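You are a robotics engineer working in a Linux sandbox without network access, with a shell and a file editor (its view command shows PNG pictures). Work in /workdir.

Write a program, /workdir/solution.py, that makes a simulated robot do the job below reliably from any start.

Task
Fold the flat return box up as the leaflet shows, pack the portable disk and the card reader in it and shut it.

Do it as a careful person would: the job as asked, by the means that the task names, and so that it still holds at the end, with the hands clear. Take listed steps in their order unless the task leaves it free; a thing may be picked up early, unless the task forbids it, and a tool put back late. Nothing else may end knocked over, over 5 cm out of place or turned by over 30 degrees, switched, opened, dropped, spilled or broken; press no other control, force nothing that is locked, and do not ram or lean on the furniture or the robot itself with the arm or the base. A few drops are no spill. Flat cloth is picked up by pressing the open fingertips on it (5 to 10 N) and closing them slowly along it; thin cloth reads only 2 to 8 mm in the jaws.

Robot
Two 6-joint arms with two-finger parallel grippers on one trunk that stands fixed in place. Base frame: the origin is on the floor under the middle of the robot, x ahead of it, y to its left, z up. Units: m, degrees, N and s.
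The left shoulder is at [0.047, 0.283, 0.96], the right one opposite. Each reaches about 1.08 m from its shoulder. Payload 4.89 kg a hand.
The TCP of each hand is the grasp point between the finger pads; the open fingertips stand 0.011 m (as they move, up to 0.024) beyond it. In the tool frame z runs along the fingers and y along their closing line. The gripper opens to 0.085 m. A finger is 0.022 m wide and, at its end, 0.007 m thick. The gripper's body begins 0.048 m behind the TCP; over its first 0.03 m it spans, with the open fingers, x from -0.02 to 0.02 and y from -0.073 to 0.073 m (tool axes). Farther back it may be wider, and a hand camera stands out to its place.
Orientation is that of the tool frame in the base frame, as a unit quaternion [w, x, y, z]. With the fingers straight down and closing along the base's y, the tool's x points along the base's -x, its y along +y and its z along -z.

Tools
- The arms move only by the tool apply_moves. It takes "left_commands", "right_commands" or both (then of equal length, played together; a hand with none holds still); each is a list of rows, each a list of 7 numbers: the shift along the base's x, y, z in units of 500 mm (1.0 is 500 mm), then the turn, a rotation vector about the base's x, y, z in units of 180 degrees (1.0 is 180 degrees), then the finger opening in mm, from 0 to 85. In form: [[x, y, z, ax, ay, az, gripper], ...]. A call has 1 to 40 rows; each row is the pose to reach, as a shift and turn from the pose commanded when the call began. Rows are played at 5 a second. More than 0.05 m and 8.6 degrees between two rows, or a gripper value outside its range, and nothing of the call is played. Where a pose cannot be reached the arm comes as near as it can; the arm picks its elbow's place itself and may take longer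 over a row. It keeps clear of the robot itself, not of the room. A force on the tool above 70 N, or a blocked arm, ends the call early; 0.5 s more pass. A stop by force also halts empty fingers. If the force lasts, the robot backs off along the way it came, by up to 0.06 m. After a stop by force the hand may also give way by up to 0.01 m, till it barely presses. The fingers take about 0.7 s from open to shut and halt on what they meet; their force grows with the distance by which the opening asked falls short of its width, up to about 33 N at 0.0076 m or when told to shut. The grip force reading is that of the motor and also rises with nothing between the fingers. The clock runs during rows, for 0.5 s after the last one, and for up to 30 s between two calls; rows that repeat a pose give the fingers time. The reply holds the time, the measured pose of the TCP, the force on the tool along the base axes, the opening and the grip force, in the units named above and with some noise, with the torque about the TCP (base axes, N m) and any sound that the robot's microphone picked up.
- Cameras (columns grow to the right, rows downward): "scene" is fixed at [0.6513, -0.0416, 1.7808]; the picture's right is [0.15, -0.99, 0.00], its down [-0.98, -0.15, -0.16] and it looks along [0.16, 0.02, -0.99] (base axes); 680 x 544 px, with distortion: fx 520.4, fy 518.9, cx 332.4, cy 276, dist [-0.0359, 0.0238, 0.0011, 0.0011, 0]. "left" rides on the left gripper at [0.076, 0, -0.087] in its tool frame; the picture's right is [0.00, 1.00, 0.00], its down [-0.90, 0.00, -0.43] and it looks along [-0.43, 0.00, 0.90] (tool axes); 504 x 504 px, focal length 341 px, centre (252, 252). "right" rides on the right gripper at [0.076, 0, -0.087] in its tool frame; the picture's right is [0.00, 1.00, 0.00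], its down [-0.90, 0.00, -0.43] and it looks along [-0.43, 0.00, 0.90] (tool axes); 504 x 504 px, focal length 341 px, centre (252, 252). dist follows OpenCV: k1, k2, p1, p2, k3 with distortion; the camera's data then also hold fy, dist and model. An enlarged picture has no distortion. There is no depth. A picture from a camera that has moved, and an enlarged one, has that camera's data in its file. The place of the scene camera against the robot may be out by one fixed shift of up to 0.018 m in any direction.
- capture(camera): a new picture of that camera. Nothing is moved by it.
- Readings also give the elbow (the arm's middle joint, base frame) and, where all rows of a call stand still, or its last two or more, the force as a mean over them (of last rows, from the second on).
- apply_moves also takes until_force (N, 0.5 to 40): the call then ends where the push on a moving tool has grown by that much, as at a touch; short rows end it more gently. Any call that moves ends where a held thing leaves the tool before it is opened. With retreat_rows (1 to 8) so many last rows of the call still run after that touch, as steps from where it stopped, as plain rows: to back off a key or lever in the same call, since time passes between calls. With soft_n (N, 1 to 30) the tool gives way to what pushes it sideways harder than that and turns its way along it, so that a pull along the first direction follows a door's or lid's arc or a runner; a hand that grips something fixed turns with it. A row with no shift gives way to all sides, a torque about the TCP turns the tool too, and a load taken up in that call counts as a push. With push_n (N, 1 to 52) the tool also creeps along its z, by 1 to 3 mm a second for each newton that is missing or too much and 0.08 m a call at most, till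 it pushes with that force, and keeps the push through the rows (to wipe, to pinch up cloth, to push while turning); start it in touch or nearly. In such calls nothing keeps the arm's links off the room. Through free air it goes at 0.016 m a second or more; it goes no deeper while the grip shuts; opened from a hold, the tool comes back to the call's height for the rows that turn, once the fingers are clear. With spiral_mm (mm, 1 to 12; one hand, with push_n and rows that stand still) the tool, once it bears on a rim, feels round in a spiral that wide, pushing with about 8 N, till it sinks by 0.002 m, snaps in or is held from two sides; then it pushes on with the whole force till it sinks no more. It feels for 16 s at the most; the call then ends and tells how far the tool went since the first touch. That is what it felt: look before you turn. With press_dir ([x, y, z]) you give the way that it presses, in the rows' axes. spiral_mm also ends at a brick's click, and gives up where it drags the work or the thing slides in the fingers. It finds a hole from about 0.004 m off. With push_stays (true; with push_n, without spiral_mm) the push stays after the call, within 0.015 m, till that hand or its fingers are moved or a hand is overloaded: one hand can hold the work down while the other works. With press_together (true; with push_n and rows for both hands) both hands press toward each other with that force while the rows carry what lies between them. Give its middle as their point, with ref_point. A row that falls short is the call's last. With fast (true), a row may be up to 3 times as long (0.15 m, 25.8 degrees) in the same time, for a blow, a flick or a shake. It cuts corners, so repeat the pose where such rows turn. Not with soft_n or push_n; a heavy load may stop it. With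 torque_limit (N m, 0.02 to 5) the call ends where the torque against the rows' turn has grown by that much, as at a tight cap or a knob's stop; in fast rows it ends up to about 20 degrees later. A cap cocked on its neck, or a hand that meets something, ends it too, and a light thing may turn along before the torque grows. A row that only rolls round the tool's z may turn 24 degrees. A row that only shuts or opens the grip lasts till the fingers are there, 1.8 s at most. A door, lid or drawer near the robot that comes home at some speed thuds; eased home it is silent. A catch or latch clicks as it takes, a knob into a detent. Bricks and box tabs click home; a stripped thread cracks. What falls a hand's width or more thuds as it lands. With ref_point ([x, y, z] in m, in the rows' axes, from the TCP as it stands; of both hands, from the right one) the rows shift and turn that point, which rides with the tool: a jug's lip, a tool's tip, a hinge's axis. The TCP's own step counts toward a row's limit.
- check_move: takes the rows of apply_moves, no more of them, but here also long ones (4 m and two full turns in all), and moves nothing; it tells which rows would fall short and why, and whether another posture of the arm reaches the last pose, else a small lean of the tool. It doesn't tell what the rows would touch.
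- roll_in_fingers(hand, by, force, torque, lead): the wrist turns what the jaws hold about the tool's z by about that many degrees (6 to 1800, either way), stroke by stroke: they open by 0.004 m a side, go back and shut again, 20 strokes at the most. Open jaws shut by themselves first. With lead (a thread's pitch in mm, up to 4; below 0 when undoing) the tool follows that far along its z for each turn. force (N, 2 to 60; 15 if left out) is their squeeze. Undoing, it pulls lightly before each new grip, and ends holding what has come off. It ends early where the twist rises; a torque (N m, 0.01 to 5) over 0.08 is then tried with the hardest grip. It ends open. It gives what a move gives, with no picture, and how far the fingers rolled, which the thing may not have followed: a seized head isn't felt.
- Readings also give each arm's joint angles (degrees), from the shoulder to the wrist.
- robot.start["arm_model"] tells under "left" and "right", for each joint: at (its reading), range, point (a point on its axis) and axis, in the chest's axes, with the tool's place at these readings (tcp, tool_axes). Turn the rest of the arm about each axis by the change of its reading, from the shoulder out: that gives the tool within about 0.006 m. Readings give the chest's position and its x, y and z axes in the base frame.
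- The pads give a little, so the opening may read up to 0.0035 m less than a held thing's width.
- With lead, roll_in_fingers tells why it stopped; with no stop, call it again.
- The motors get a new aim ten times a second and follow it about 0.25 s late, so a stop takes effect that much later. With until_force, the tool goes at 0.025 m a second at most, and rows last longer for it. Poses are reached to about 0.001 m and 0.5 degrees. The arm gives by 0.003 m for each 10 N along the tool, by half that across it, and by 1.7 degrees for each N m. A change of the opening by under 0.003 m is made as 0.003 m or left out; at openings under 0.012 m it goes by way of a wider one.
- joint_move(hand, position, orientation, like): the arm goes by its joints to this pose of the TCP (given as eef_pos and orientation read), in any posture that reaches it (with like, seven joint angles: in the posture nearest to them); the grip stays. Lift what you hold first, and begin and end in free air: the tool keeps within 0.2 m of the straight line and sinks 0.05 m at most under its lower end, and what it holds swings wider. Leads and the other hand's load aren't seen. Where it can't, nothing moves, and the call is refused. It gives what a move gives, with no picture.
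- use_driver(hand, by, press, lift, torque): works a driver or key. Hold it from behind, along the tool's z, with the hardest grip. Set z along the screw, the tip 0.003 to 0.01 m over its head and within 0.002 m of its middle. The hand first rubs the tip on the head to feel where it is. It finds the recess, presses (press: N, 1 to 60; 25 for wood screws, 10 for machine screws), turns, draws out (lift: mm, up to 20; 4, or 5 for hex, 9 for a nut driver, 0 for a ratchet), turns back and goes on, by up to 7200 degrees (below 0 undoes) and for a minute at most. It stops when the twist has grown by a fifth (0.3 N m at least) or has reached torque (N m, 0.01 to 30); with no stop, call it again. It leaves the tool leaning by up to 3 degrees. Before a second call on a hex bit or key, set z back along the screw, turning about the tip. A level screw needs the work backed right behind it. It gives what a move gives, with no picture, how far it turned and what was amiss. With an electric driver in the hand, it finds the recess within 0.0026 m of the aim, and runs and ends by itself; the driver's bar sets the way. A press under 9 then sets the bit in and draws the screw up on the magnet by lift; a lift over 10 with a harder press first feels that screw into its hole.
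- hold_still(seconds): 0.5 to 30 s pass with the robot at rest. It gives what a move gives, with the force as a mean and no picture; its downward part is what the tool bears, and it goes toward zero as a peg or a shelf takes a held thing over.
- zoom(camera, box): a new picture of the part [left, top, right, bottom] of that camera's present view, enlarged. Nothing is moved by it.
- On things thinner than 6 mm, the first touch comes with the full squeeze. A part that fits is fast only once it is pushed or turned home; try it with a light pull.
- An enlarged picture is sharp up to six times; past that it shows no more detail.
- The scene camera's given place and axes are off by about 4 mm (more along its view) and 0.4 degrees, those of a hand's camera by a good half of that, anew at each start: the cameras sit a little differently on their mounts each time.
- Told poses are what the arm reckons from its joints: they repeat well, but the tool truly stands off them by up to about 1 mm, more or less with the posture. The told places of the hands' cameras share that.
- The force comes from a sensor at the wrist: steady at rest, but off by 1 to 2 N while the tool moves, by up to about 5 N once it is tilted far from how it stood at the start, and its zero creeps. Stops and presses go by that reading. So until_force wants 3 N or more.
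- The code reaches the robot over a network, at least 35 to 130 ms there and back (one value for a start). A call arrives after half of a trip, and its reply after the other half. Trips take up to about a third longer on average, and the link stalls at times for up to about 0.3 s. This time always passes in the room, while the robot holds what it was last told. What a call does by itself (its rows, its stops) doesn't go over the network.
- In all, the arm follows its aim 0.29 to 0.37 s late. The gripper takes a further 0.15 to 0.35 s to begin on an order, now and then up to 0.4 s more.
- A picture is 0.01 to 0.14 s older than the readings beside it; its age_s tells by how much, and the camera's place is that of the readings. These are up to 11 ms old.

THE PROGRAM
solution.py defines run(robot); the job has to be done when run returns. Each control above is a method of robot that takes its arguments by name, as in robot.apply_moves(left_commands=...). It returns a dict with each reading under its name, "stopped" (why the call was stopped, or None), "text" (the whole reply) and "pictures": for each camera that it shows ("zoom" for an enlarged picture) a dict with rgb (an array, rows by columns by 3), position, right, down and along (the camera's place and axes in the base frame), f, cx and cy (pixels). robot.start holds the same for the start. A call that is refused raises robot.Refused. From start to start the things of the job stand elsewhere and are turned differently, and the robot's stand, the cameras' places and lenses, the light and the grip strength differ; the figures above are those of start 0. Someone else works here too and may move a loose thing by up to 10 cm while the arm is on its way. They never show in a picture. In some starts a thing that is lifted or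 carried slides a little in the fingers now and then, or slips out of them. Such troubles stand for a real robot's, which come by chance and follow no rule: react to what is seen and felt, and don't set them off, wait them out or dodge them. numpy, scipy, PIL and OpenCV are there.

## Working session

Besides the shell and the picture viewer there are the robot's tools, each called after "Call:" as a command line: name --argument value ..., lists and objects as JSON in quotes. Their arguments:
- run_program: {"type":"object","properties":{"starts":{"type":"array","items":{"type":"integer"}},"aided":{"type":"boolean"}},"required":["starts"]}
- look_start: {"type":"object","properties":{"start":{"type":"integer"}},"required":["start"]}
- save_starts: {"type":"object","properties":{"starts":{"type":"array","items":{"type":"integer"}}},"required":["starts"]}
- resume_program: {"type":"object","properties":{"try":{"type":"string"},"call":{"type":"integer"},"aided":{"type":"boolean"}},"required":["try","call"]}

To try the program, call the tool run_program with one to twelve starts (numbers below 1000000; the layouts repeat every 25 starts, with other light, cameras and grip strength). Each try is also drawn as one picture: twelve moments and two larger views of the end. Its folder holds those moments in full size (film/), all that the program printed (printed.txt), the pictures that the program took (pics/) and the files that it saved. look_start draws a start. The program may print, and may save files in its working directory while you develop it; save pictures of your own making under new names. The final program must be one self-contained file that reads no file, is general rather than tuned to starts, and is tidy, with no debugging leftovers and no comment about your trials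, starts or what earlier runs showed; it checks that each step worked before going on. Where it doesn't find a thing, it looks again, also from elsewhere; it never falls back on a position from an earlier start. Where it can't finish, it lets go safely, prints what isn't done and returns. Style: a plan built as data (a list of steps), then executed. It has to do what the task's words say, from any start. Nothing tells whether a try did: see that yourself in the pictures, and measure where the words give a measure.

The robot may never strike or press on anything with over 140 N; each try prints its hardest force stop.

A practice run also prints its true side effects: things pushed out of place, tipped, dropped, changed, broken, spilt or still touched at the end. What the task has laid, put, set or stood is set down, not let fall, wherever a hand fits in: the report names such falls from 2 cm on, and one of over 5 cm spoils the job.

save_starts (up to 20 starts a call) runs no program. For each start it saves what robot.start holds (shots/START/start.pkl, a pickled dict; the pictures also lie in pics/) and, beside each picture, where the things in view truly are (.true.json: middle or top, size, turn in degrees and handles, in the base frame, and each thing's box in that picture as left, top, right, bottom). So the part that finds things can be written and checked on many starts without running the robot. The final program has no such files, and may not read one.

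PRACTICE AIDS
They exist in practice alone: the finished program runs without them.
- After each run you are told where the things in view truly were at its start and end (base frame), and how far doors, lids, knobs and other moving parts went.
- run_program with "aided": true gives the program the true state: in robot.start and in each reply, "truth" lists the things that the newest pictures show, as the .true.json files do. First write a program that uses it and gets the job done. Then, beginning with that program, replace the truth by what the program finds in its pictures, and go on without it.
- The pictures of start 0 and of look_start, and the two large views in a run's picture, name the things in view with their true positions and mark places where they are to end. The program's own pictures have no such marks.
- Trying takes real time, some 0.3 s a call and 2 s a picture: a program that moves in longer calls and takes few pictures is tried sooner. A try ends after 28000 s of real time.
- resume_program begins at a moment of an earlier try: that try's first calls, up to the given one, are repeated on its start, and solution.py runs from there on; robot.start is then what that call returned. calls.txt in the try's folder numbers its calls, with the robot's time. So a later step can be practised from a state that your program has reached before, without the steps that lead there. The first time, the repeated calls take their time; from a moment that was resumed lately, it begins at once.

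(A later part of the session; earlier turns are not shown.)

Call:
run_program --starts '[4011,4013,4020,4024,4022,4012,4000,4001,4004,4008,4014,4017]'

```text
start 4011: the program ran to its end; ended at 684 s after 274 calls; force stops 0; side effects: none; picture: runs/069_start4011/film.png
truly, at the start (base frame, m): flat return box middle [0.77, -0.013, 0.741], turned -2.0 degrees; portable disk middle [0.711, -0.26, 0.748], turned 134.0 degrees; flat return box inside top [0.77, -0.011, 0.743], turned -2.0 degrees; card reader middle [0.895, -0.246, 0.748], turned 51.0 degrees; flat return box left front ear middle [0.648, -0.112, 0.741], turned to -0.0 degrees (shut 90.0, open 0.0); flat return box left lid wing middle [0.669, 0.195, 0.741], turned to 0.0 degrees (shut 90.0, open 0.0); flat return box left back ear middle [0.655, 0.093, 0.741], turned to 0.0 degrees (shut 90.0, open 0.0); flat return box inner wall middle [0.764, -0.175, 0.741], turned to -0.0 degrees (shut 90.0, open 0.0); flat return box wall top middle [0.765, -0.146, 0.741], turned to -0.0 degrees (shut 90.0, open 0.0); flat return box left side middle [0.651, -0.009, 0.741], turned to 0.0 degrees (shut 90.0, open 0.0); flat return box front wall middle [0.766, -0.116, 0.741], turned to -0.0 degrees (shut 90.0, open 0.0); flat return box lid middle [0.776, 0.188, 0.741], turned to 0.0 degrees (shut 90.0, open 0.0); flat return box back wall middle [0.773, 0.09, 0.741], turned to -0.0 degrees (shut 90.0, open 0.0); flat return box lid flap middle [0.779, 0.282, 0.741], turned to 0.0 degrees (shut 90.0, open 0.0)
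truly, at the end (base frame, m): flat return box middle [0.743, 0.123, 0.741], turned 0.0 degrees; portable disk middle [0.79, 0.126, 0.751], turned 96.0 degrees; flat return box inside top [0.743, 0.125, 0.743], turned 0.0 degrees; card reader middle [0.718, 0.127, 0.751], turned 89.0 degrees; flat return box left back ear middle [0.681, 0.197, 0.768], turned to 89.7 degrees (shut 90.0, open 0.0); flat return box left front ear middle [0.681, 0.05, 0.768], turned to 89.6 degrees (shut 90.0, open 0.0); flat return box wall top middle [0.743, 0.05, 0.795], turned to 87.1 degrees (shut 90.0, open 0.0); flat return box back wall middle [0.743, 0.2, 0.768], turned to 90.2 degrees (shut 90.0, open 0.0); flat return box front wall middle [0.743, 0.047, 0.768], turned to 89.5 degrees (shut 90.0, open 0.0); flat return box inner wall middle [0.743, 0.054, 0.769], turned to 92.1 degrees (shut 90.0, open 0.0); flat return box lid flap middle [0.743, 0.057, 0.77], turned to 89.4 degrees (shut 90.0, open 0.0); flat return box left lid wing middle [0.656, 0.126, 0.773], turned to 88.0 degrees (shut 90.0, open 0.0); flat return box left side middle [0.651, 0.124, 0.768], turned to 89.3 degrees (shut 90.0, open 0.0)
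truly, parts that move: flat return box left front ear turns from 90 (shut) to 0 (open) degrees: -0 at the start, -78.9 to 90.5 on the way, 89.6 at the end; flat return box left lid wing turns from 90 (shut) to 0 (open) degrees: 0 at the start, 0 to 165.7 on the way, 88 at the end; flat return box left back ear turns from 90 (shut) to 0 (open) degrees: 0 at the start, -78.8 to 90.1 on the way, 89.7 at the end; flat return box inner wall turns from 90 (shut) to 0 (open) degrees: -0 at the start, -0.3 to 126 on the way, 92.1 at the end; flat return box wall top turns from 90 (shut) to 0 (open) degrees: -0 at the start, -0 to 88.7 on the way, 87.1 at the end; flat return box left side turns from 90 (shut) to 0 (open) degrees: 0 at the start, 0 to 161.8 on the way, 89.3 at the end; flat return box front wall turns from 90 (shut) to 0 (open) degrees: -0 at the start, -0.1 to 90.5 on the way, 89.5 at the end; flat return box lid turns from 90 (shut) to 0 (open) degrees: 0 at the start, -0.2 to 90.8 on the way, 90.8 at the end
Done.

start 4013: the program ran to its end; ended at 923 s after 376 calls; force stops 0; side effects: none; picture: runs/069_start4013/film.png
truly, at the start (base frame, m): flat return box middle [0.764, 0.148, 0.741], turned -1.0 degrees; portable disk middle [0.914, -0.212, 0.748], turned 140.0 degrees; flat return box inside top [0.764, 0.149, 0.743], turned -1.0 degrees; card reader middle [0.721, -0.103, 0.748], turned -17.0 degrees; flat return box left lid wing middle [0.66, 0.354, 0.741], turned to 0.0 degrees (shut 90.0, open 0.0); flat return box lid middle [0.767, 0.349, 0.741], turned to 0.0 degrees (shut 90.0, open 0.0); flat return box left back ear middle [0.648, 0.252, 0.741], turned to 0.0 degrees (shut 90.0, open 0.0); flat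 return box back wall middle [0.766, 0.251, 0.741], turned to -0.0 degrees (shut 90.0, open 0.0); flat return box lid flap middle [0.769, 0.442, 0.741], turned to 0.0 degrees (shut 90.0, open 0.0); flat return box right lid wing middle [0.875, 0.351, 0.741], turned to 0.0 degrees (shut 90.0, open 0.0); flat return box left side middle [0.646, 0.15, 0.741], turned to 0.0 degrees (shut 90.0, open 0.0); flat return box right back ear middle [0.884, 0.249, 0.741], turned to 0.0 degrees (shut 90.0, open 0.0); flat return box right side middle [0.882, 0.146, 0.741], turned to 0.0 degrees (shut 90.0, open 0.0); flat return box inner wall middle [0.762, -0.015, 0.741], turned to -0.0 degrees (shut 90.0, open 0.0); flat return box left front ear middle [0.645, 0.047, 0.741], turned to -0.0 degrees (shut 90.0, open 0.0); flat return box front wall middle [0.763, 0.044, 0.741], turned to -0.0 degrees (shut 90.0, open 0.0)
truly, at the end (base frame, m): flat return box middle [0.74, 0.211, 0.741], turned 0.0 degrees; portable disk middle [0.914, -0.212, 0.748], turned 140.0 degrees; flat return box inside top [0.74, 0.213, 0.743], turned 0.0 degrees; card reader middle [0.721, -0.103, 0.748], turned -17.0 degrees; flat return box left lid wing middle [0.654, 0.395, 0.815], turned to 87.1 degrees (shut 90.0, open 0.0); flat return box lid flap middle [0.742, 0.465, 0.848], turned to 62.9 degrees (shut 90.0, open 0.0); flat return box lid middle [0.742, 0.4, 0.795], turned to -0.2 degrees (shut 90.0, open 0.0); flat return box left back ear middle [0.679, 0.286, 0.768], turned to 87.9 degrees (shut 90.0, open 0.0); flat return box right lid wing middle [0.83, 0.394, 0.815], turned to 87.2 degrees (shut 90.0, open 0.0); flat return box back wall middle [0.741, 0.312, 0.753], turned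 to 25.7 degrees (shut 90.0, open 0.0); laser pickup middle [0.678, 0.75, 0.745], turned -80.0 degrees; flat return box left side middle [0.649, 0.212, 0.768], turned to 89.8 degrees (shut 90.0, open 0.0); flat return box right back ear middle [0.804, 0.285, 0.769], turned to 88.2 degrees (shut 90.0, open 0.0); spindle platter middle [0.778, 0.73, 0.745], turned -90.0 degrees; flat return box left front ear middle [0.677, 0.138, 0.768], turned to 89.6 degrees (shut 90.0, open 0.0)
truly, parts that move: flat return box left lid wing turns from 90 (shut) to 0 (open) degrees: 0 at the start, 0 to 166.5 on the way, 87.1 at the end; flat return box lid turns from 90 (shut) to 0 (open) degrees: 0 at the start, -0.2 to 1.7 on the way, -0.2 at the end; flat return box left back ear turns from 90 (shut) to 0 (open) degrees: 0 at the start, -78.9 to 88.1 on the way, 87.9 at the end; flat return box back wall turns from 90 (shut) to 0 (open) degrees: -0 at the start, -1.1 to 35.6 on the way, 25.7 at the end; flat return box lid flap turns from 90 (shut) to 0 (open) degrees: 0 at the start, 0 to 128 on the way, 62.9 at the end; flat return box right lid wing turns from 90 (shut) to 0 (open) degrees: 0 at the start, 0 to 166.4 on the way, 87.2 at the end; flat return box left side turns from 90 (shut) to 0 (open) degrees: 0 at the start, 0 to 161.8 on the way, 89.8 at the end; flat return box right back ear turns from 90 (shut) to 0 (open) degrees: 0 at the start, -78.1 to 88.5 on the way, 88.2 at the end
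Could not pack the portable disk: the portable disk is not to be seen.
Could not pack the portable disk: the portable disk is not to be seen.
Could not pack the portable disk: the portable disk is not to be seen.
Could not pack the portable disk: the portable disk is not to be seen.
Not done: pack the portable disk; make room beside the disk; pack the card reader; shut the box.

start 4020: the program ran to its end; ended at 735 s after 285 calls; force stops 0; side effects: none; picture: runs/069_start4020/film.png
truly, at the start (base frame, m): flat return box middle [0.833, 0.095, 0.741], turned 16.0 degrees; portable disk middle [0.72, -0.093, 0.748], turned -47.0 degrees; flat return box inside top [0.832, 0.096, 0.743], turned 16.0 degrees; card reader middle [0.928, -0.181, 0.748], turned 98.0 degrees; flat return box left lid wing middle [0.674, 0.262, 0.741], turned to 0.0 degrees (shut 90.0, open 0.0); flat return box left back ear middle [0.691, 0.161, 0.741], turned to 0.0 degrees (shut 90.0, open 0.0); flat return box lid middle [0.778, 0.288, 0.741], turned to 0.0 degrees (shut 90.0, open 0.0); flat return box lid flap middle [0.753, 0.378, 0.741], turned to 0.0 degrees (shut 90.0, open 0.0); flat return box back wall middle [0.805, 0.194, 0.741], turned to -0.0 degrees (shut 90.0, open 0.0); flat return box left side middle [0.719, 0.063, 0.741], turned to -0.0 degrees (shut 90.0, open 0.0); flat return box right lid wing middle [0.881, 0.321, 0.741], turned to 0.0 degrees (shut 90.0, open 0.0)
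truly, at the end (base frame, m): flat return box middle [0.74, 0.126, 0.741], turned 0.0 degrees; portable disk middle [0.789, 0.131, 0.751], turned -84.0 degrees; flat return box inside top [0.74, 0.128, 0.743], turned 0.0 degrees; card reader middle [0.717, 0.127, 0.751], turned 90.0 degrees; laser pickup middle [0.678, 0.75, 0.745], turned -80.0 degrees; flat return box left back ear middle [0.678, 0.199, 0.768], turned to 89.8 degrees (shut 90.0, open 0.0); flat return box left front ear middle [0.678, 0.053, 0.768], turned to 89.6 degrees (shut 90.0, open 0.0); spindle platter middle [0.778, 0.73, 0.745], turned -90.0 degrees; flat return box wall top middle [0.74, 0.052, 0.795], turned to 87.6 degrees (shut 90.0, open 0.0); flat return box back wall middle [0.74, 0.203, 0.768], turned to 90.2 degrees (shut 90.0, open 0.0); flat return box front wall middle [0.74, 0.049, 0.768], turned to 89.5 degrees (shut 90.0, open 0.0); flat return box inner wall middle [0.74, 0.056, 0.769], turned to 91.7 degrees (shut 90.0, open 0.0); flat return box lid flap middle [0.74, 0.06, 0.768], turned to 88.6 degrees (shut 90.0, open 0.0); flat return box left lid wing middle [0.653, 0.128, 0.772], turned to 88.0 degrees (shut 90.0, open 0.0); flat return box left side middle [0.649, 0.126, 0.768], turned to 89.4 degrees (shut 90.0, open 0.0); flat return box right back ear middle [0.803, 0.199, 0.768], turned to 89.8 degrees (shut 90.0, open 0.0)
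truly, parts that move: flat return box left lid wing turns from 90 (shut) to 0 (open) degrees: 0 at the start, 0 to 165.4 on the way, 88 at the end; flat return box left back ear turns from 90 (shut) to 0 (open) degrees: 0 at the start, -78.8 to 90.1 on the way, 89.8 at the end; flat return box lid turns from 90 (shut) to 0 (open) degrees: 0 at the start, -0.2 to 91.7 on the way, 91.7 at the end; flat return box lid flap turns from 90 (shut) to 0 (open) degrees: 0 at the start, 0 to 130.1 on the way, 88.6 at the end; flat return box back wall turns from 90 (shut) to 0 (open) degrees: -0 at the start, -0.8 to 90.5 on the way, 90.2 at the end; flat return box left side turns from 90 (shut) to 0 (open) degrees: -0 at the start, -0 to 161.4 on the way, 89.4 at the end; flat return box right lid wing turns from 90 (shut) to 0 (open) degrees: 0 at the start, 0 to 167.9 on the way, 88 at the end; flat return box left front ear turns from 90 (shut) to 0 (open) degrees: -0 at the start, -78.8 to 90.2 on the way, 89.6 at the end
The left wing fell back.
Done.

start 4024: the program ran to its end; ended at 712 s after 272 calls; force stops 0; side effects: none; picture: runs/069_start4024/film.png
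truly, at the start (base frame, m): flat return box middle [0.817, 0.16, 0.741], turned 20.0 degrees; portable disk middle [0.868, -0.084, 0.748], turned 170.0 degrees; flat return box inside top [0.816, 0.161, 0.743], turned 20.0 degrees; card reader middle [0.747, -0.113, 0.748], turned -15.0 degrees; flat return box left lid wing middle [0.646, 0.315, 0.741], turned to 0.0 degrees (shut 90.0, open 0.0); flat return box lid flap middle [0.715, 0.437, 0.741], turned to 0.0 degrees (shut 90.0, open 0.0); flat return box lid middle [0.747, 0.349, 0.741], turned to -0.0 degrees (shut 90.0, open 0.0); flat return box left back ear middle [0.671, 0.216, 0.741], turned to 0.0 degrees (shut 90.0, open 0.0); flat return box back wall middle [0.781, 0.257, 0.741], turned to -0.0 degrees (shut 90.0, open 0.0); flat return box right lid wing middle [0.847, 0.389, 0.741], turned to 0.0 degrees (shut 90.0, open 0.0); flat return box left side middle [0.706, 0.119, 0.741], turned to 0.0 degrees (shut 90.0, open 0.0); flat return box left front ear middle [0.741, 0.023, 0.741], turned to -0.0 degrees (shut 90.0, open 0.0); flat return box right back ear middle [0.892, 0.297, 0.741], turned to 0.0 degrees (shut 90.0, open 0.0)
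truly, at the end (base frame, m): flat return box middle [0.769, 0.123, 0.741], turned 0.0 degrees; portable disk middle [0.816, 0.128, 0.751], turned -86.0 degrees; flat return box inside top [0.769, 0.125, 0.743], turned 0.0 degrees; card reader middle [0.743, 0.125, 0.751], turned -90.0 degrees; flat return box left back ear middle [0.706, 0.197, 0.768], turned to 89.6 degrees (shut 90.0, open 0.0); flat return box left front ear middle [0.706, 0.05, 0.768], turned to 89.6 degrees (shut 90.0, open 0.0); flat return box wall top middle [0.769, 0.05, 0.795], turned to 87.2 degrees (shut 90.0, open 0.0); laser pickup middle [0.728, 0.8, 0.745], turned -80.0 degrees; flat return box back wall middle [0.769, 0.2, 0.768], turned to 89.3 degrees (shut 90.0, open 0.0); flat return box front wall middle [0.769, 0.046, 0.768], turned to 89.5 degrees (shut 90.0, open 0.0); flat return box inner wall middle [0.769, 0.053, 0.769], turned to 92.0 degrees (shut 90.0, open 0.0); flat return box lid flap middle [0.769, 0.057, 0.768], turned to 87.8 degrees (shut 90.0, open 0.0)
truly, parts that move: flat return box left lid wing turns from 90 (shut) to 0 (open) degrees: 0 at the start, 0 to 167.6 on the way, 88 at the end; flat return box lid flap turns from 90 (shut) to 0 (open) degrees: 0 at the start, 0 to 127.8 on the way, 87.8 at the end; flat return box lid turns from 90 (shut) to 0 (open) degrees: -0 at the start, -0.2 to 92.3 on the way, 92.3 at the end; flat return box left back ear turns from 90 (shut) to 0 (open) degrees: 0 at the start, -78.7 to 90.1 on the way, 89.6 at the end; flat return box back wall turns from 90 (shut) to 0 (open) degrees: -0 at the start, -1 to 90.5 on the way, 89.3 at the end; flat return box right lid wing turns from 90 (shut) to 0 (open) degrees: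 0 at the start, 0 to 167.1 on the way, 88 at the end; flat return box left side turns from 90 (shut) to 0 (open) degrees: 0 at the start, 0 to 161.3 on the way, 89.6 at the end; flat return box left front ear turns from 90 (shut) to 0 (open) degrees: -0 at the start, -78.7 to 90.2 on the way, 89.6 at the end
Done.

start 4022: the program ran to its end; ended at 701 s after 280 calls; force stops 0; side effects: none; picture: runs/069_start4022/film.png
truly, at the start (base frame, m): flat return box middle [0.774, 0.243, 0.741], turned -14.0 degrees; portable disk middle [0.795, -0.149, 0.748], turned 13.0 degrees; flat return box inside top [0.774, 0.245, 0.743], turned -14.0 degrees; card reader middle [0.816, -0.012, 0.748], turned 162.0 degrees; flat return box left front ear middle [0.635, 0.172, 0.741], turned to -0.0 degrees (shut 90.0, open 0.0); flat return box left side middle [0.659, 0.271, 0.741], turned to -0.0 degrees (shut 90.0, open 0.0); flat return box left back ear middle [0.684, 0.371, 0.741], turned to 0.0 degrees (shut 90.0, open 0.0); flat return box inner wall middle [0.735, 0.086, 0.741], turned to 0.0 degrees (shut 90.0, open 0.0); flat return box front wall middle [0.75, 0.143, 0.741], turned to -0.0 degrees (shut 90.0, open 0.0); flat return box wall top middle [0.742, 0.114, 0.741], turned to -0.0 degrees (shut 90.0, open 0.0); flat return box back wall middle [0.798, 0.344, 0.741], turned to -0.0 degrees (shut 90.0, open 0.0); flat return box left lid wing middle [0.718, 0.468, 0.741], turned to 0.0 degrees (shut 90.0, open 0.0); flat return box right front ear middle [0.864, 0.116, 0.741], turned to -0.0 degrees (shut 90.0, open 0.0)
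truly, at the end (base frame, m): flat return box middle [0.768, 0.122, 0.741], turned 0.0 degrees; portable disk middle [0.818, 0.127, 0.751], turned -86.0 degrees; flat return box inside top [0.768, 0.123, 0.743], turned 0.0 degrees; card reader middle [0.745, 0.123, 0.751], turned 91.0 degrees; flat return box left back ear middle [0.706, 0.195, 0.768], turned to 89.6 degrees (shut 90.0, open 0.0); flat return box left front ear middle [0.706, 0.048, 0.768], turned to 89.6 degrees (shut 90.0, open 0.0); flat return box wall top middle [0.768, 0.048, 0.795], turned to 86.2 degrees (shut 90.0, open 0.0); flat return box back wall middle [0.768, 0.198, 0.768], turned to 89.4 degrees (shut 90.0, open 0.0); flat return box front wall middle [0.768, 0.045, 0.768], turned to 89.5 degrees (shut 90.0, open 0.0); flat return box inner wall middle [0.768, 0.052, 0.769], turned to 93.0 degrees (shut 90.0, open 0.0); flat return box lid flap middle [0.768, 0.056, 0.768], turned to 87.8 degrees (shut 90.0, open 0.0)
truly, parts that move: flat return box left front ear turns from 90 (shut) to 0 (open) degrees: -0 at the start, -78.8 to 90.2 on the way, 89.6 at the end; flat return box left side turns from 90 (shut) to 0 (open) degrees: -0 at the start, -0 to 161.9 on the way, 90 at the end; flat return box left back ear turns from 90 (shut) to 0 (open) degrees: 0 at the start, -78.8 to 90.1 on the way, 89.6 at the end; flat return box inner wall turns from 90 (shut) to 0 (open) degrees: 0 at the start, -0.1 to 125.7 on the way, 93 at the end; flat return box front wall turns from 90 (shut) to 0 (open) degrees: -0 at the start, -0 to 90.5 on the way, 89.5 at the end; flat return box wall top turns from 90 (shut) to 0 (open) degrees: -0 at the start, -0 to 87.7 on the way, 86.2 at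 the end; flat return box back wall turns from 90 (shut) to 0 (open) degrees: -0 at the start, -1.1 to 90.5 on the way, 89.4 at the end; flat return box left lid wing turns from 90 (shut) to 0 (open) degrees: 0 at the start, 0 to 167.4 on the way, 88.1 at the end
Done.

start 4012: the program ran to its end; ended at 979 s after 401 calls; force stops 0; side effects: none; picture: runs/069_start4012/film.png
truly, at the start (base frame, m): flat return box middle [0.824, 0.169, 0.741], turned 7.0 degrees; portable disk middle [0.7, -0.188, 0.748], turned 78.0 degrees; flat return box inside top [0.824, 0.171, 0.743], turned 7.0 degrees; card reader middle [0.891, -0.192, 0.748], turned 177.0 degrees; flat return box left back ear middle [0.695, 0.256, 0.741], turned to 0.0 degrees (shut 90.0, open 0.0); flat return box left lid wing middle [0.693, 0.358, 0.741], turned to 0.0 degrees (shut 90.0, open 0.0); flat return box left side middle [0.707, 0.154, 0.741], turned to -0.0 degrees (shut 90.0, open 0.0); flat return box back wall middle [0.812, 0.271, 0.741], turned to -0.0 degrees (shut 90.0, open 0.0); flat return box lid middle [0.799, 0.369, 0.741], turned to 0.0 degrees (shut 90.0, open 0.0); flat return box left front ear middle [0.72, 0.052, 0.741], turned to -0.0 degrees (shut 90.0, open 0.0); flat return box lid flap middle [0.788, 0.461, 0.741], turned to 0.0 degrees (shut 90.0, open 0.0); flat return box inner wall middle [0.845, 0.008, 0.741], turned to -0.0 degrees (shut 90.0, open 0.0); flat return box wall top middle [0.841, 0.037, 0.741], turned to -0.0 degrees (shut 90.0, open 0.0); flat return box front wall middle [0.837, 0.066, 0.741], turned to -0.0 degrees (shut 90.0, open 0.0); flat return box right lid wing middle [0.905, 0.385, 0.741], turned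 to 0.0 degrees (shut 90.0, open 0.0)
truly, at the end (base frame, m): flat return box middle [0.739, 0.124, 0.741], turned 0.0 degrees; portable disk middle [0.789, 0.127, 0.751], turned -88.0 degrees; flat return box inside top [0.739, 0.125, 0.743], turned 0.0 degrees; card reader middle [0.714, 0.123, 0.751], turned -89.0 degrees; flat return box left back ear middle [0.677, 0.197, 0.768], turned to 89.6 degrees (shut 90.0, open 0.0); flat return box left front ear middle [0.678, 0.05, 0.768], turned to 89.6 degrees (shut 90.0, open 0.0); flat return box wall top middle [0.74, 0.05, 0.795], turned to 88.5 degrees (shut 90.0, open 0.0); flat return box back wall middle [0.739, 0.201, 0.768], turned to 89.3 degrees (shut 90.0, open 0.0); flat return box front wall middle [0.74, 0.047, 0.768], turned to 89.5 degrees (shut 90.0, open 0.0); flat return box inner wall middle [0.74, 0.054, 0.769], turned to 90.8 degrees (shut 90.0, open 0.0); flat return box lid flap middle [0.74, 0.058, 0.768], turned to 87.4 degrees (shut 90.0, open 0.0); flat return box left lid wing middle [0.652, 0.126, 0.772], turned to 88.1 degrees (shut 90.0, open 0.0); flat return box right back ear middle [0.801, 0.197, 0.768], turned to 89.6 degrees (shut 90.0, open 0.0); flat return box left side middle [0.648, 0.123, 0.768], turned to 89.9 degrees (shut 90.0, open 0.0)
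truly, parts that move: flat return box left back ear turns from 90 (shut) to 0 (open) degrees: 0 at the start, -78.9 to 90.1 on the way, 89.6 at the end; flat return box left lid wing turns from 90 (shut) to 0 (open) degrees: 0 at the start, 0 to 165.6 on the way, 88.1 at the end; flat return box left side turns from 90 (shut) to 0 (open) degrees: -0 at the start, -0 to 161.6 on the way, 89.9 at the end; flat return box back wall turns from 90 (shut) to 0 (open) degrees: -0 at the start, -1.2 to 90.5 on the way, 89.3 at the end; flat return box lid turns from 90 (shut) to 0 (open) degrees: 0 at the start, -0.2 to 92.7 on the way, 92.7 at the end; flat return box left front ear turns from 90 (shut) to 0 (open) degrees: -0 at the start, -78.8 to 90.5 on the way, 89.6 at the end; flat return box lid flap turns from 90 (shut) to 0 (open) degrees: 0 at the start, 0 to 129.8 on the way, 87.4 at the end; flat return box inner wall turns from 90 (shut) to 0 (open) degrees: -0 at the start, -0.1 to 125.2 on the way, 90.8 at the end
Could not pack the card reader: the card reader is not where it was seen.
Could not pack the card reader: the card reader is not to be seen.
Done.

start 4000: the program ran to its end; ended at 694 s after 273 calls; force stops 0; side effects: none; picture: runs/069_start4000/film.png
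truly, at the start (base frame, m): flat return box middle [0.817, 0.13, 0.741], turned -15.0 degrees; portable disk middle [0.735, -0.142, 0.748], turned -48.0 degrees; flat return box inside top [0.817, 0.131, 0.743], turned -15.0 degrees; card reader middle [0.958, -0.103, 0.748], turned 65.0 degrees; flat return box left side middle [0.702, 0.16, 0.741], turned to -0.0 degrees (shut 90.0, open 0.0); flat return box left back ear middle [0.728, 0.259, 0.741], turned to 0.0 degrees (shut 90.0, open 0.0); flat return box left front ear middle [0.676, 0.06, 0.741], turned to -0.0 degrees (shut 90.0, open 0.0); flat return box left lid wing middle [0.765, 0.355, 0.741], turned to 0.0 degrees (shut 90.0, open 0.0); flat return box back wall middle [0.843, 0.229, 0.741], turned to -0.0 degrees (shut 90.0, open 0.0); flat return box front wall middle [0.79, 0.03, 0.741], turned to -0.0 degrees (shut 90.0, open 0.0); flat return box wall top middle [0.783, 0.001, 0.741], turned to -0.0 degrees (shut 90.0, open 0.0); flat return box lid middle [0.868, 0.324, 0.741], turned to 0.0 degrees (shut 90.0, open 0.0); flat return box inner wall middle [0.775, -0.028, 0.741], turned to -0.0 degrees (shut 90.0, open 0.0)
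truly, at the end (base frame, m): flat return box middle [0.769, 0.123, 0.741], turned 0.0 degrees; portable disk middle [0.816, 0.127, 0.751], turned -85.0 degrees; flat return box inside top [0.769, 0.125, 0.743], turned 0.0 degrees; card reader middle [0.744, 0.126, 0.751], turned 90.0 degrees; laser pickup middle [0.728, 0.75, 0.745], turned -80.0 degrees; flat return box left back ear middle [0.707, 0.197, 0.768], turned to 89.6 degrees (shut 90.0, open 0.0); flat return box left front ear middle [0.706, 0.05, 0.768], turned to 89.6 degrees (shut 90.0, open 0.0); flat return box wall top middle [0.768, 0.05, 0.795], turned to 87.6 degrees (shut 90.0, open 0.0); flat return box back wall middle [0.769, 0.2, 0.768], turned to 89.8 degrees (shut 90.0, open 0.0); spindle platter middle [0.828, 0.73, 0.745], turned -90.0 degrees; flat return box front wall middle [0.768, 0.046, 0.768], turned to 89.5 degrees (shut 90.0, open 0.0); flat return box inner wall middle [0.768, 0.054, 0.769], turned to 91.6 degrees (shut 90.0, open 0.0); flat return box lid flap middle [0.768, 0.057, 0.769], turned to 88.7 degrees (shut 90.0, open 0.0)
truly, parts that move: flat return box left side turns from 90 (shut) to 0 (open) degrees: -0 at the start, -0 to 161.7 on the way, 89.4 at the end; flat return box left back ear turns from 90 (shut) to 0 (open) degrees: 0 at the start, -78.9 to 90.1 on the way, 89.6 at the end; flat return box left front ear turns from 90 (shut) to 0 (open) degrees: -0 at the start, -78.9 to 90.3 on the way, 89.6 at the end; flat return box left lid wing turns from 90 (shut) to 0 (open) degrees: 0 at the start, 0 to 166.5 on the way, 88 at the end; flat return box back wall turns from 90 (shut) to 0 (open) degrees: -0 at the start, -0.9 to 90.5 on the way, 89.8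 at the end; flat return box front wall turns from 90 (shut) to 0 (open) degrees: -0 at the start, -0 to 90.6 on the way, 89.5 at the end; flat return box wall top turns from 90 (shut) to 0 (open) degrees: -0 at the start, -0 to 89.3 on the way, 87.6 at the end; flat return box lid turns from 90 (shut) to 0 (open) degrees: 0 at the start, -0.2 to 91.5 on the way, 91.5 at the end
Done.

start 4001: the program ran to its end; ended at 696 s after 274 calls; force stops 0; side effects: none; picture: runs/069_start4001/film.png
truly, at the start (base frame, m): flat return box middle [0.786, 0.054, 0.741], turned -22.0 degrees; portable disk middle [0.771, -0.181, 0.748], turned -24.0 degrees; flat return box inside top [0.787, 0.055, 0.743], turned -22.0 degrees; card reader middle [0.995, -0.183, 0.748], turned -131.0 degrees; flat return box left back ear middle [0.715, 0.193, 0.741], turned to 0.0 degrees (shut 90.0, open 0.0); flat return box left side middle [0.677, 0.098, 0.741], turned to -0.0 degrees (shut 90.0, open 0.0); flat return box left lid wing middle [0.763, 0.283, 0.741], turned to 0.0 degrees (shut 90.0, open 0.0); flat return box left front ear middle [0.638, 0.003, 0.741], turned to -0.0 degrees (shut 90.0, open 0.0); flat return box back wall middle [0.825, 0.149, 0.741], turned to -0.0 degrees (shut 90.0, open 0.0); flat return box lid middle [0.862, 0.24, 0.741], turned to 0.0 degrees (shut 90.0, open 0.0); flat return box front wall middle [0.748, -0.042, 0.741], turned to -0.0 degrees (shut 90.0, open 0.0); flat return box wall top middle [0.736, -0.07, 0.741], turned to -0.0 degrees (shut 90.0, open 0.0); flat return box lid flap middle [0.896, 0.327, 0.741], turned to 0.0 degrees (shut 90.0, open 0.0); flat return box inner wall middle [0.725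, -0.097, 0.741], turned to -0.0 degrees (shut 90.0, open 0.0); flat return box right back ear middle [0.934, 0.104, 0.741], turned to 0.0 degrees (shut 90.0, open 0.0); flat return box right side middle [0.896, 0.009, 0.741], turned to -0.0 degrees (shut 90.0, open 0.0)
truly, at the end (base frame, m): flat return box middle [0.767, 0.124, 0.741], turned 0.0 degrees; portable disk middle [0.813, 0.125, 0.751], turned -84.0 degrees; flat return box inside top [0.767, 0.126, 0.743], turned 0.0 degrees; card reader middle [0.741, 0.128, 0.751], turned -90.0 degrees; flat return box left back ear middle [0.705, 0.198, 0.768], turned to 89.8 degrees (shut 90.0, open 0.0); flat return box left front ear middle [0.705, 0.051, 0.768], turned to 89.6 degrees (shut 90.0, open 0.0); flat return box wall top middle [0.767, 0.051, 0.795], turned to 85.9 degrees (shut 90.0, open 0.0); flat return box back wall middle [0.767, 0.201, 0.768], turned to 90.2 degrees (shut 90.0, open 0.0); flat return box front wall middle [0.767, 0.048, 0.768], turned to 89.5 degrees (shut 90.0, open 0.0); flat return box inner wall middle [0.767, 0.055, 0.769], turned to 93.3 degrees (shut 90.0, open 0.0); flat return box lid flap middle [0.767, 0.058, 0.769], turned to 89.2 degrees (shut 90.0, open 0.0)
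truly, parts that move: flat return box left back ear turns from 90 (shut) to 0 (open) degrees: 0 at the start, -78.9 to 90.1 on the way, 89.8 at the end; flat return box left side turns from 90 (shut) to 0 (open) degrees: -0 at the start, -0 to 161.8 on the way, 89.6 at the end; flat return box left lid wing turns from 90 (shut) to 0 (open) degrees: 0 at the start, 0 to 165.7 on the way, 88 at the end; flat return box left front ear turns from 90 (shut) to 0 (open) degrees: -0 at the start, -78.9 to 90.4 on the way, 89.6 at the end; flat return box back wall turns from 90 (shut) to 0 (open) degrees: -0 at the start, -1.1 to 90.5 on the way, 90.2 at the end; flat return box lid turns from 90 (shut) to 0 (open) degrees: 0 at the start, -0.2 to 91 on the way, 91 at the end; flat return box front wall turns from 90 (shut) to 0 (open) degrees: -0 at the start, -0 to 90.6 on the way, 89.5 at the end; flat return box wall top turns from 90 (shut) to 0 (open) degrees: -0 at the start, -0 to 87.6 on the way, 85.9 at the end
Done.

start 4004: the program ran to its end; ended at 780 s after 292 calls; force stops 0; side effects: none; picture: runs/069_start4004/film.png
truly, at the start (base frame, m): flat return box middle [0.823, 0.153, 0.741], turned 41.0 degrees; portable disk middle [0.842, -0.132, 0.748], turned -28.0 degrees; flat return box inside top [0.822, 0.154, 0.743], turned 41.0 degrees; card reader middle [1.021, -0.198, 0.748], turned -165.0 degrees; flat return box lid flap middle [0.63, 0.375, 0.741], turned to 0.0 degrees (shut 90.0, open 0.0); flat return box lid middle [0.691, 0.305, 0.741], turned to -0.0 degrees (shut 90.0, open 0.0); flat return box right lid wing middle [0.77, 0.377, 0.741], turned to 0.0 degrees (shut 90.0, open 0.0); flat return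 box back wall middle [0.755, 0.231, 0.741], turned to -0.0 degrees (shut 90.0, open 0.0); flat return box left lid wing middle [0.608, 0.237, 0.741], turned to 0.0 degrees (shut 90.0, open 0.0); flat return box right back ear middle [0.845, 0.307, 0.741], turned to 0.0 degrees (shut 90.0, open 0.0); flat return box left back ear middle [0.667, 0.153, 0.741], turned to 0.0 degrees (shut 90.0, open 0.0); flat return box right side middle [0.912, 0.23, 0.741], turned to -0.0 degrees (shut 90.0, open 0.0); flat return box left side middle [0.734, 0.075, 0.741], turned to 0.0 degrees (shut 90.0, open 0.0); flat return box left front ear middle [0.801, -0.002, 0.741], turned to -0.0 degrees (shut 90.0, open 0.0)
truly, at the end (base frame, m): flat return box middle [0.768, 0.125, 0.741], turned 1.0 degrees; portable disk middle [0.816, 0.13, 0.751], turned -84.0 degrees; flat return box inside top [0.768, 0.127, 0.743], turned 1.0 degrees; card reader middle [0.744, 0.127, 0.751], turned -89.0 degrees; laser pickup middle [0.728, 0.75, 0.745], turned -80.0 degrees; flat return box left back ear middle [0.705, 0.198, 0.768], turned to 89.8 degrees (shut 90.0, open 0.0); flat return box left front ear middle [0.707, 0.051, 0.768], turned to 89.6 degrees (shut 90.0, open 0.0); flat return box wall top middle [0.769, 0.052, 0.795], turned to 86.2 degrees (shut 90.0, open 0.0); flat return box back wall middle [0.768, 0.202, 0.768], turned to 90.3 degrees (shut 90.0, open 0.0); spindle platter middle [0.828, 0.73, 0.745], turned -90.0 degrees; flat return box front wall middle [0.769, 0.048, 0.768], turned to 89.5 degrees (shut 90.0, open 0.0); flat return box inner wall middle [0.769, 0.056, 0.769], turned to 93.0 degrees (shut 90.0, open 0.0); flat return box lid flap middle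 [0.769, 0.059, 0.77], turned to 89.4 degrees (shut 90.0, open 0.0)
truly, parts that move: flat return box lid flap turns from 90 (shut) to 0 (open) degrees: 0 at the start, 0 to 129.8 on the way, 89.4 at the end; flat return box lid turns from 90 (shut) to 0 (open) degrees: -0 at the start, -0.2 to 90.8 on the way, 90.8 at the end; flat return box right lid wing turns from 90 (shut) to 0 (open) degrees: 0 at the start, 0 to 165.9 on the way, 88 at the end; flat return box back wall turns from 90 (shut) to 0 (open) degrees: -0 at the start, -1.1 to 90.5 on the way, 90.3 at the end; flat return box left lid wing turns from 90 (shut) to 0 (open) degrees: 0 at the start, 0 to 167.3 on the way, 88 at the end; flat return box right back ear turns from 90 (shut) to 0 (open) degrees: 0 at the start, -77.9 to 90.1 on the way, 89.8 at the end; flat return box left back ear turns from 90 (shut) to 0 (open) degrees: 0 at the start, -78.8 to 90.1 on the way, 89.8 at the end; flat return box right side turns from 90 (shut) to 0 (open) degrees: -0 at the start, -0 to 161.2 on the way, 89.3 at the end
Done.

start 4008: the program ran to its end; ended at 773 s after 296 calls; force stops 0; side effects: none; picture: runs/069_start4008/film.png
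truly, at the start (base frame, m): flat return box middle [0.81, 0.241, 0.741], turned -148.0 degrees; portable disk middle [0.782, -0.096, 0.748], turned -90.0 degrees; flat return box inside top [0.811, 0.24, 0.743], turned -148.0 degrees; card reader middle [0.915, -0.113, 0.748], turned -31.0 degrees; flat return box inner wall middle [0.724, 0.379, 0.741], turned to -0.0 degrees (shut 90.0, open 0.0); flat return box right front ear middle [0.656, 0.265, 0.741], turned to -0.0 degrees (shut 90.0, open 0.0); flat return box wall top middle [0.74, 0.354, 0.741], turned to -0.0 degrees (shut 90.0, open 0.0); flat return box front wall middle [0.755, 0.329, 0.741], turned to -0.0 degrees (shut 90.0, open 0.0); flat return box right side middle [0.71, 0.178, 0.741], turned to -0.0 degrees (shut 90.0, open 0.0); flat return box left front ear middle [0.856, 0.391, 0.741], turned to -0.0 degrees (shut 90.0, open 0.0); flat return box left side middle [0.91, 0.304, 0.741], turned to -0.0 degrees (shut 90.0, open 0.0); flat return box right back ear middle [0.765, 0.092, 0.741], turned to 0.0 degrees (shut 90.0, open 0.0); flat return box back wall middle [0.865, 0.154, 0.741], turned to -0.0 degrees (shut 90.0, open 0.0)
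truly, at the end (base frame, m): flat return box middle [0.768, 0.124, 0.741], turned 0.0 degrees; portable disk middle [0.815, 0.128, 0.751], turned -84.0 degrees; flat return box inside top [0.768, 0.126, 0.743], turned 0.0 degrees; card reader middle [0.746, 0.125, 0.751], turned -91.0 degrees; flat return box left back ear middle [0.705, 0.197, 0.768], turned to 89.6 degrees (shut 90.0, open 0.0); flat return box left front ear middle [0.706, 0.05, 0.768], turned to 89.6 degrees (shut 90.0, open 0.0); flat return box wall top middle [0.768, 0.051, 0.795], turned to 87.9 degrees (shut 90.0, open 0.0); laser pickup middle [0.728, 0.8, 0.745], turned -80.0 degrees; flat return box back wall middle [0.768, 0.201, 0.768], turned to 89.7 degrees (shut 90.0, open 0.0); flat return box front wall middle [0.768, 0.047, 0.768], turned to 89.5 degrees (shut 90.0, open 0.0); flat return box inner wall middle [0.768, 0.054, 0.769], turned to 91.4 degrees (shut 90.0, open 0.0); flat return box lid flap middle [0.768, 0.058, 0.768], turned to 88.0 degrees (shut 90.0, open 0.0)
truly, parts that move: flat return box inner wall turns from 90 (shut) to 0 (open) degrees: -0 at the start, -0.1 to 126.9 on the way, 91.4 at the end; flat return box right front ear turns from 90 (shut) to 0 (open) degrees: -0 at the start, -78.3 to 90.3 on the way, 89.6 at the end; flat return box wall top turns from 90 (shut) to 0 (open) degrees: -0 at the start, -0 to 89.6 on the way, 87.9 at the end; flat return box front wall turns from 90 (shut) to 0 (open) degrees: -0 at the start, -0 to 90.5 on the way, 89.5 at the end; flat return box right side turns from 90 (shut) to 0 (open) degrees: -0 at the start, -0 to 161.2 on the way, 89.4 at the end; flat return box left front ear turns from 90 (shut)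 to 0 (open) degrees: -0 at the start, -78.8 to 90.1 on the way, 89.6 at the end; flat return box left side turns from 90 (shut) to 0 (open) degrees: -0 at the start, -0.1 to 161.9 on the way, 89.7 at the end; flat return box right back ear turns from 90 (shut) to 0 (open) degrees: 0 at the start, -73.1 to 90.1 on the way, 89.6 at the end
Could not pack the card reader: stopped in row 15 (right hand): the held thing left the tool; the commanded pose is now the measured one.
Done.

start 4014: the program ran to its end; ended at 756 s after 281 calls; force stops 0; side effects: none; picture: runs/069_start4014/film.png
truly, at the start (base frame, m): flat return box middle [0.762, 0.154, 0.741], turned -165.0 degrees; portable disk middle [0.688, -0.199, 0.748], turned -72.0 degrees; flat return box inside top [0.762, 0.152, 0.743], turned -165.0 degrees; card reader middle [0.89, -0.234, 0.748], turned 159.0 degrees; flat return box wall top middle [0.726, 0.282, 0.741], turned to -0.0 degrees (shut 90.0, open 0.0); flat return box inner wall middle [0.719, 0.311, 0.741], turned to -0.0 degrees (shut 90.0, open 0.0); flat return box front wall middle [0.734, 0.253, 0.741], turned to -0.0 degrees (shut 90.0, open 0.0); flat return box right front ear middle [0.621, 0.221, 0.741], turned to -0.0 degrees (shut 90.0, open 0.0); flat return box right side middle [0.648, 0.122, 0.741], turned to 0.0 degrees (shut 90.0, open 0.0); flat return box left front ear middle [0.848, 0.284, 0.741], turned to -0.0 degrees (shut 90.0, open 0.0); flat return box left side middle [0.876, 0.185, 0.741], turned to -0.0 degrees (shut 90.0, open 0.0); flat return box back wall middle [0.789, 0.054, 0.741], turned to -0.0 degrees (shut 90.0, open 0.0); flat return box right back ear middle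 [0.675, 0.024, 0.741], turned to 0.0 degrees (shut 90.0, open 0.0); flat return box left back ear middle [0.903, 0.087, 0.741], turned to 0.0 degrees (shut 90.0, open 0.0); flat return box lid flap middle [0.84, -0.13, 0.741], turned to 0.0 degrees (shut 90.0, open 0.0)
truly, at the end (base frame, m): flat return box middle [0.744, 0.124, 0.741], turned 0.0 degrees; portable disk middle [0.792, 0.127, 0.751], turned -86.0 degrees; flat return box inside top [0.744, 0.125, 0.743], turned 0.0 degrees; card reader middle [0.721, 0.126, 0.751], turned -90.0 degrees; flat return box left back ear middle [0.682, 0.197, 0.768], turned to 89.7 degrees (shut 90.0, open 0.0); flat return box left front ear middle [0.682, 0.05, 0.768], turned to 89.6 degrees (shut 90.0, open 0.0); flat return box wall top middle [0.745, 0.05, 0.795], turned to 87.3 degrees (shut 90.0, open 0.0); flat return box back wall middle [0.744, 0.2, 0.768], turned to 90.1 degrees (shut 90.0, open 0.0); flat return box front wall middle [0.745, 0.047, 0.768], turned to 89.5 degrees (shut 90.0, open 0.0); flat return box inner wall middle [0.745, 0.054, 0.769], turned to 91.9 degrees (shut 90.0, open 0.0); flat return box lid flap middle [0.745, 0.057, 0.768], turned to 88.6 degrees (shut 90.0, open 0.0); flat return box left lid wing middle [0.657, 0.126, 0.772], turned to 88.1 degrees (shut 90.0, open 0.0); flat return box left side middle [0.653, 0.124, 0.768], turned to 89.7 degrees (shut 90.0, open 0.0)
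truly, parts that move: flat return box wall top turns from 90 (shut) to 0 (open) degrees: -0 at the start, -0 to 88.9 on the way, 87.3 at the end; flat return box inner wall turns from 90 (shut) to 0 (open) degrees: -0 at the start, -0 to 127.1 on the way, 91.9 at the end; flat return box front wall turns from 90 (shut) to 0 (open) degrees: -0 at the start, -0 to 90.5 on the way, 89.5 at the end; flat return box right front ear turns from 90 (shut) to 0 (open) degrees: -0 at the start, -78.8 to 90.1 on the way, 89.6 at the end; flat return box right side turns from 90 (shut) to 0 (open) degrees: 0 at the start, 0 to 161.7 on the way, 89.4 at the end; flat return box left front ear turns from 90 (shut) to 0 (open) degrees: -0 at the start, -78.8 to 90.1 on the way, 89.6 at the end; flat return box left side turns from 90 (shut) to 0 (open) degrees: -0 at the start, -0 to 161.8 on the way, 89.7 at the end; flat return box back wall turns from 90 (shut) to 0 (open) degrees: -0 at the start, -1 to 90.5 on the way, 90.1 at the end
Done.

start 4017: the program ran to its end; ended at 771 s after 290 calls; force stops 0; side effects: none; picture: runs/069_start4017/film.png
truly, at the start (base frame, m): flat return box middle [0.792, 0.181, 0.741], turned 36.0 degrees; portable disk middle [0.799, -0.16, 0.748], turned -38.0 degrees; flat return box inside top [0.791, 0.182, 0.743], turned 36.0 degrees; card reader middle [0.961, -0.164, 0.748], turned 97.0 degrees; flat return box left lid wing middle [0.585, 0.282, 0.741], turned to 0.0 degrees (shut 90.0, open 0.0); flat return box left back ear middle [0.636, 0.194, 0.741], turned to 0.0 degrees (shut 90.0, open 0.0); flat return box left side middle [0.697, 0.111, 0.741], turned to 0.0 degrees (shut 90.0, open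 0.0); flat return box lid middle [0.673, 0.343, 0.741], turned to -0.0 degrees (shut 90.0, open 0.0); flat return box back wall middle [0.731, 0.264, 0.741], turned to -0.0 degrees (shut 90.0, open 0.0); flat return box lid flap middle [0.618, 0.419, 0.741], turned to 0.0 degrees (shut 90.0, open 0.0); flat return box left front ear middle [0.757, 0.028, 0.741], turned to -0.0 degrees (shut 90.0, open 0.0); flat return box right lid wing middle [0.758, 0.409, 0.741], turned to 0.0 degrees (shut 90.0, open 0.0)
truly, at the end (base frame, m): flat return box middle [0.769, 0.125, 0.741], turned 0.0 degrees; portable disk middle [0.815, 0.129, 0.751], turned -84.0 degrees; flat return box inside top [0.769, 0.127, 0.743], turned 0.0 degrees; card reader middle [0.743, 0.128, 0.751], turned 90.0 degrees; laser pickup middle [0.728, 0.75, 0.745], turned -80.0 degrees; flat return box left back ear middle [0.706, 0.198, 0.768], turned to 89.7 degrees (shut 90.0, open 0.0); flat return box left front ear middle [0.707, 0.051, 0.768], turned to 89.6 degrees (shut 90.0, open 0.0); flat return box wall top middle [0.769, 0.051, 0.795], turned to 87.7 degrees (shut 90.0, open 0.0); flat return box back wall middle [0.769, 0.201, 0.768], turned to 90.2 degrees (shut 90.0, open 0.0); spindle platter middle [0.828, 0.73, 0.745], turned -90.0 degrees; flat return box front wall middle [0.769, 0.048, 0.768], turned to 89.5 degrees (shut 90.0, open 0.0); flat return box inner wall middle [0.769, 0.055, 0.769], turned to 91.5 degrees (shut 90.0, open 0.0); flat return box lid flap middle [0.769, 0.059, 0.771], turned to 90.0 degrees (shut 90.0, open 0.0)
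truly, parts that move: flat return box left lid wing turns from 90 (shut) to 0 (open) degrees: 0 at the start, 0 to 167.7 on the way, 88 at the end; flat return box left back ear turns from 90 (shut) to 0 (open) degrees: 0 at the start, -78.8 to 90.1 on the way, 89.7 at the end; flat return box left side turns from 90 (shut) to 0 (open) degrees: 0 at the start, 0 to 161.4 on the way, 89.5 at the end; flat return box lid turns from 90 (shut) to 0 (open) degrees: -0 at the start, -0.2 to 90.2 on the way, 90.2 at the end; flat return box back wall turns from 90 (shut) to 0 (open) degrees: -0 at the start, -1.1 to 90.5 on the way, 90.2 at the end; flat return box lid flap turns from 90 (shut) to 0 (open) degrees: 0 at the start, 0 to 129.8 on the way, 90 at the end; flat return box left front ear turns from 90 (shut) to 0 (open) degrees: -0 at the start, -78.8 to 90.2 on the way, 89.6 at the end; flat return box right lid wing turns from 90 (shut) to 0 (open) degrees: 0 at the start, 0 to 166.8 on the way, 88 at the end
Done.
```

```bash
cd /workdir && cat > sheet.py <<'E'
from PIL import Image,ImageDraw
import glob,os,sys
r,lo,hi=sys.argv[1],int(sys.argv[2]),int(sys.argv[3])
fs=[f for f in sorted(glob.glob(f'runs/{r}/pics/*.png')) if lo<=int(os.path.basename(f)[:3])<=hi]
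print([os.path.basename(f)[:-4] for f in fs]); fs=fs[:20]
S=320; im=Image.new('RGB',(5*S,S*((len(fs)+4)//5)))
for i,f in enumerate(fs):
    t=Image.open(f).convert('RGB').resize((S,S)); ImageDraw.Draw(t).text((4,4),os.path.basename(f),fill='yellow'); im.paste(t,(S*(i%5),S*(i//5)))
im.save(sys.argv[4])
E
python3 sheet.py 069_start4013 262 300 s1.png; python3 sheet.py 069_start4012 290 400 s2.png
```

```text
['264_left', '269_scene', '271_right', '273_right', '275_right', '277_right', '279_right', '281_right', '285_left', '291_left', '295_scene', '297_right', '299_right']
['291_right', '293_right', '295_right', '297_right', '299_right', '301_right', '303_right', '306_right', '308_right', '310_right', '312_right', '317_left', '321_right', '324_scene', '326_right', '328_right', '330_right', '332_right', '334_right', '336_right', '338_right', '340_right', '342_right', '344_right', '347_right', '349_right', '352_left', '358_left', '362_scene', '364_right', '366_right', '368_right', '370_right', '372_right', '374_right', '376_right', '378_right', '380_right', '382_right', '384_right', '387_right', '390_left', '393_scene', '395_right', '397_right', '399_right']
```

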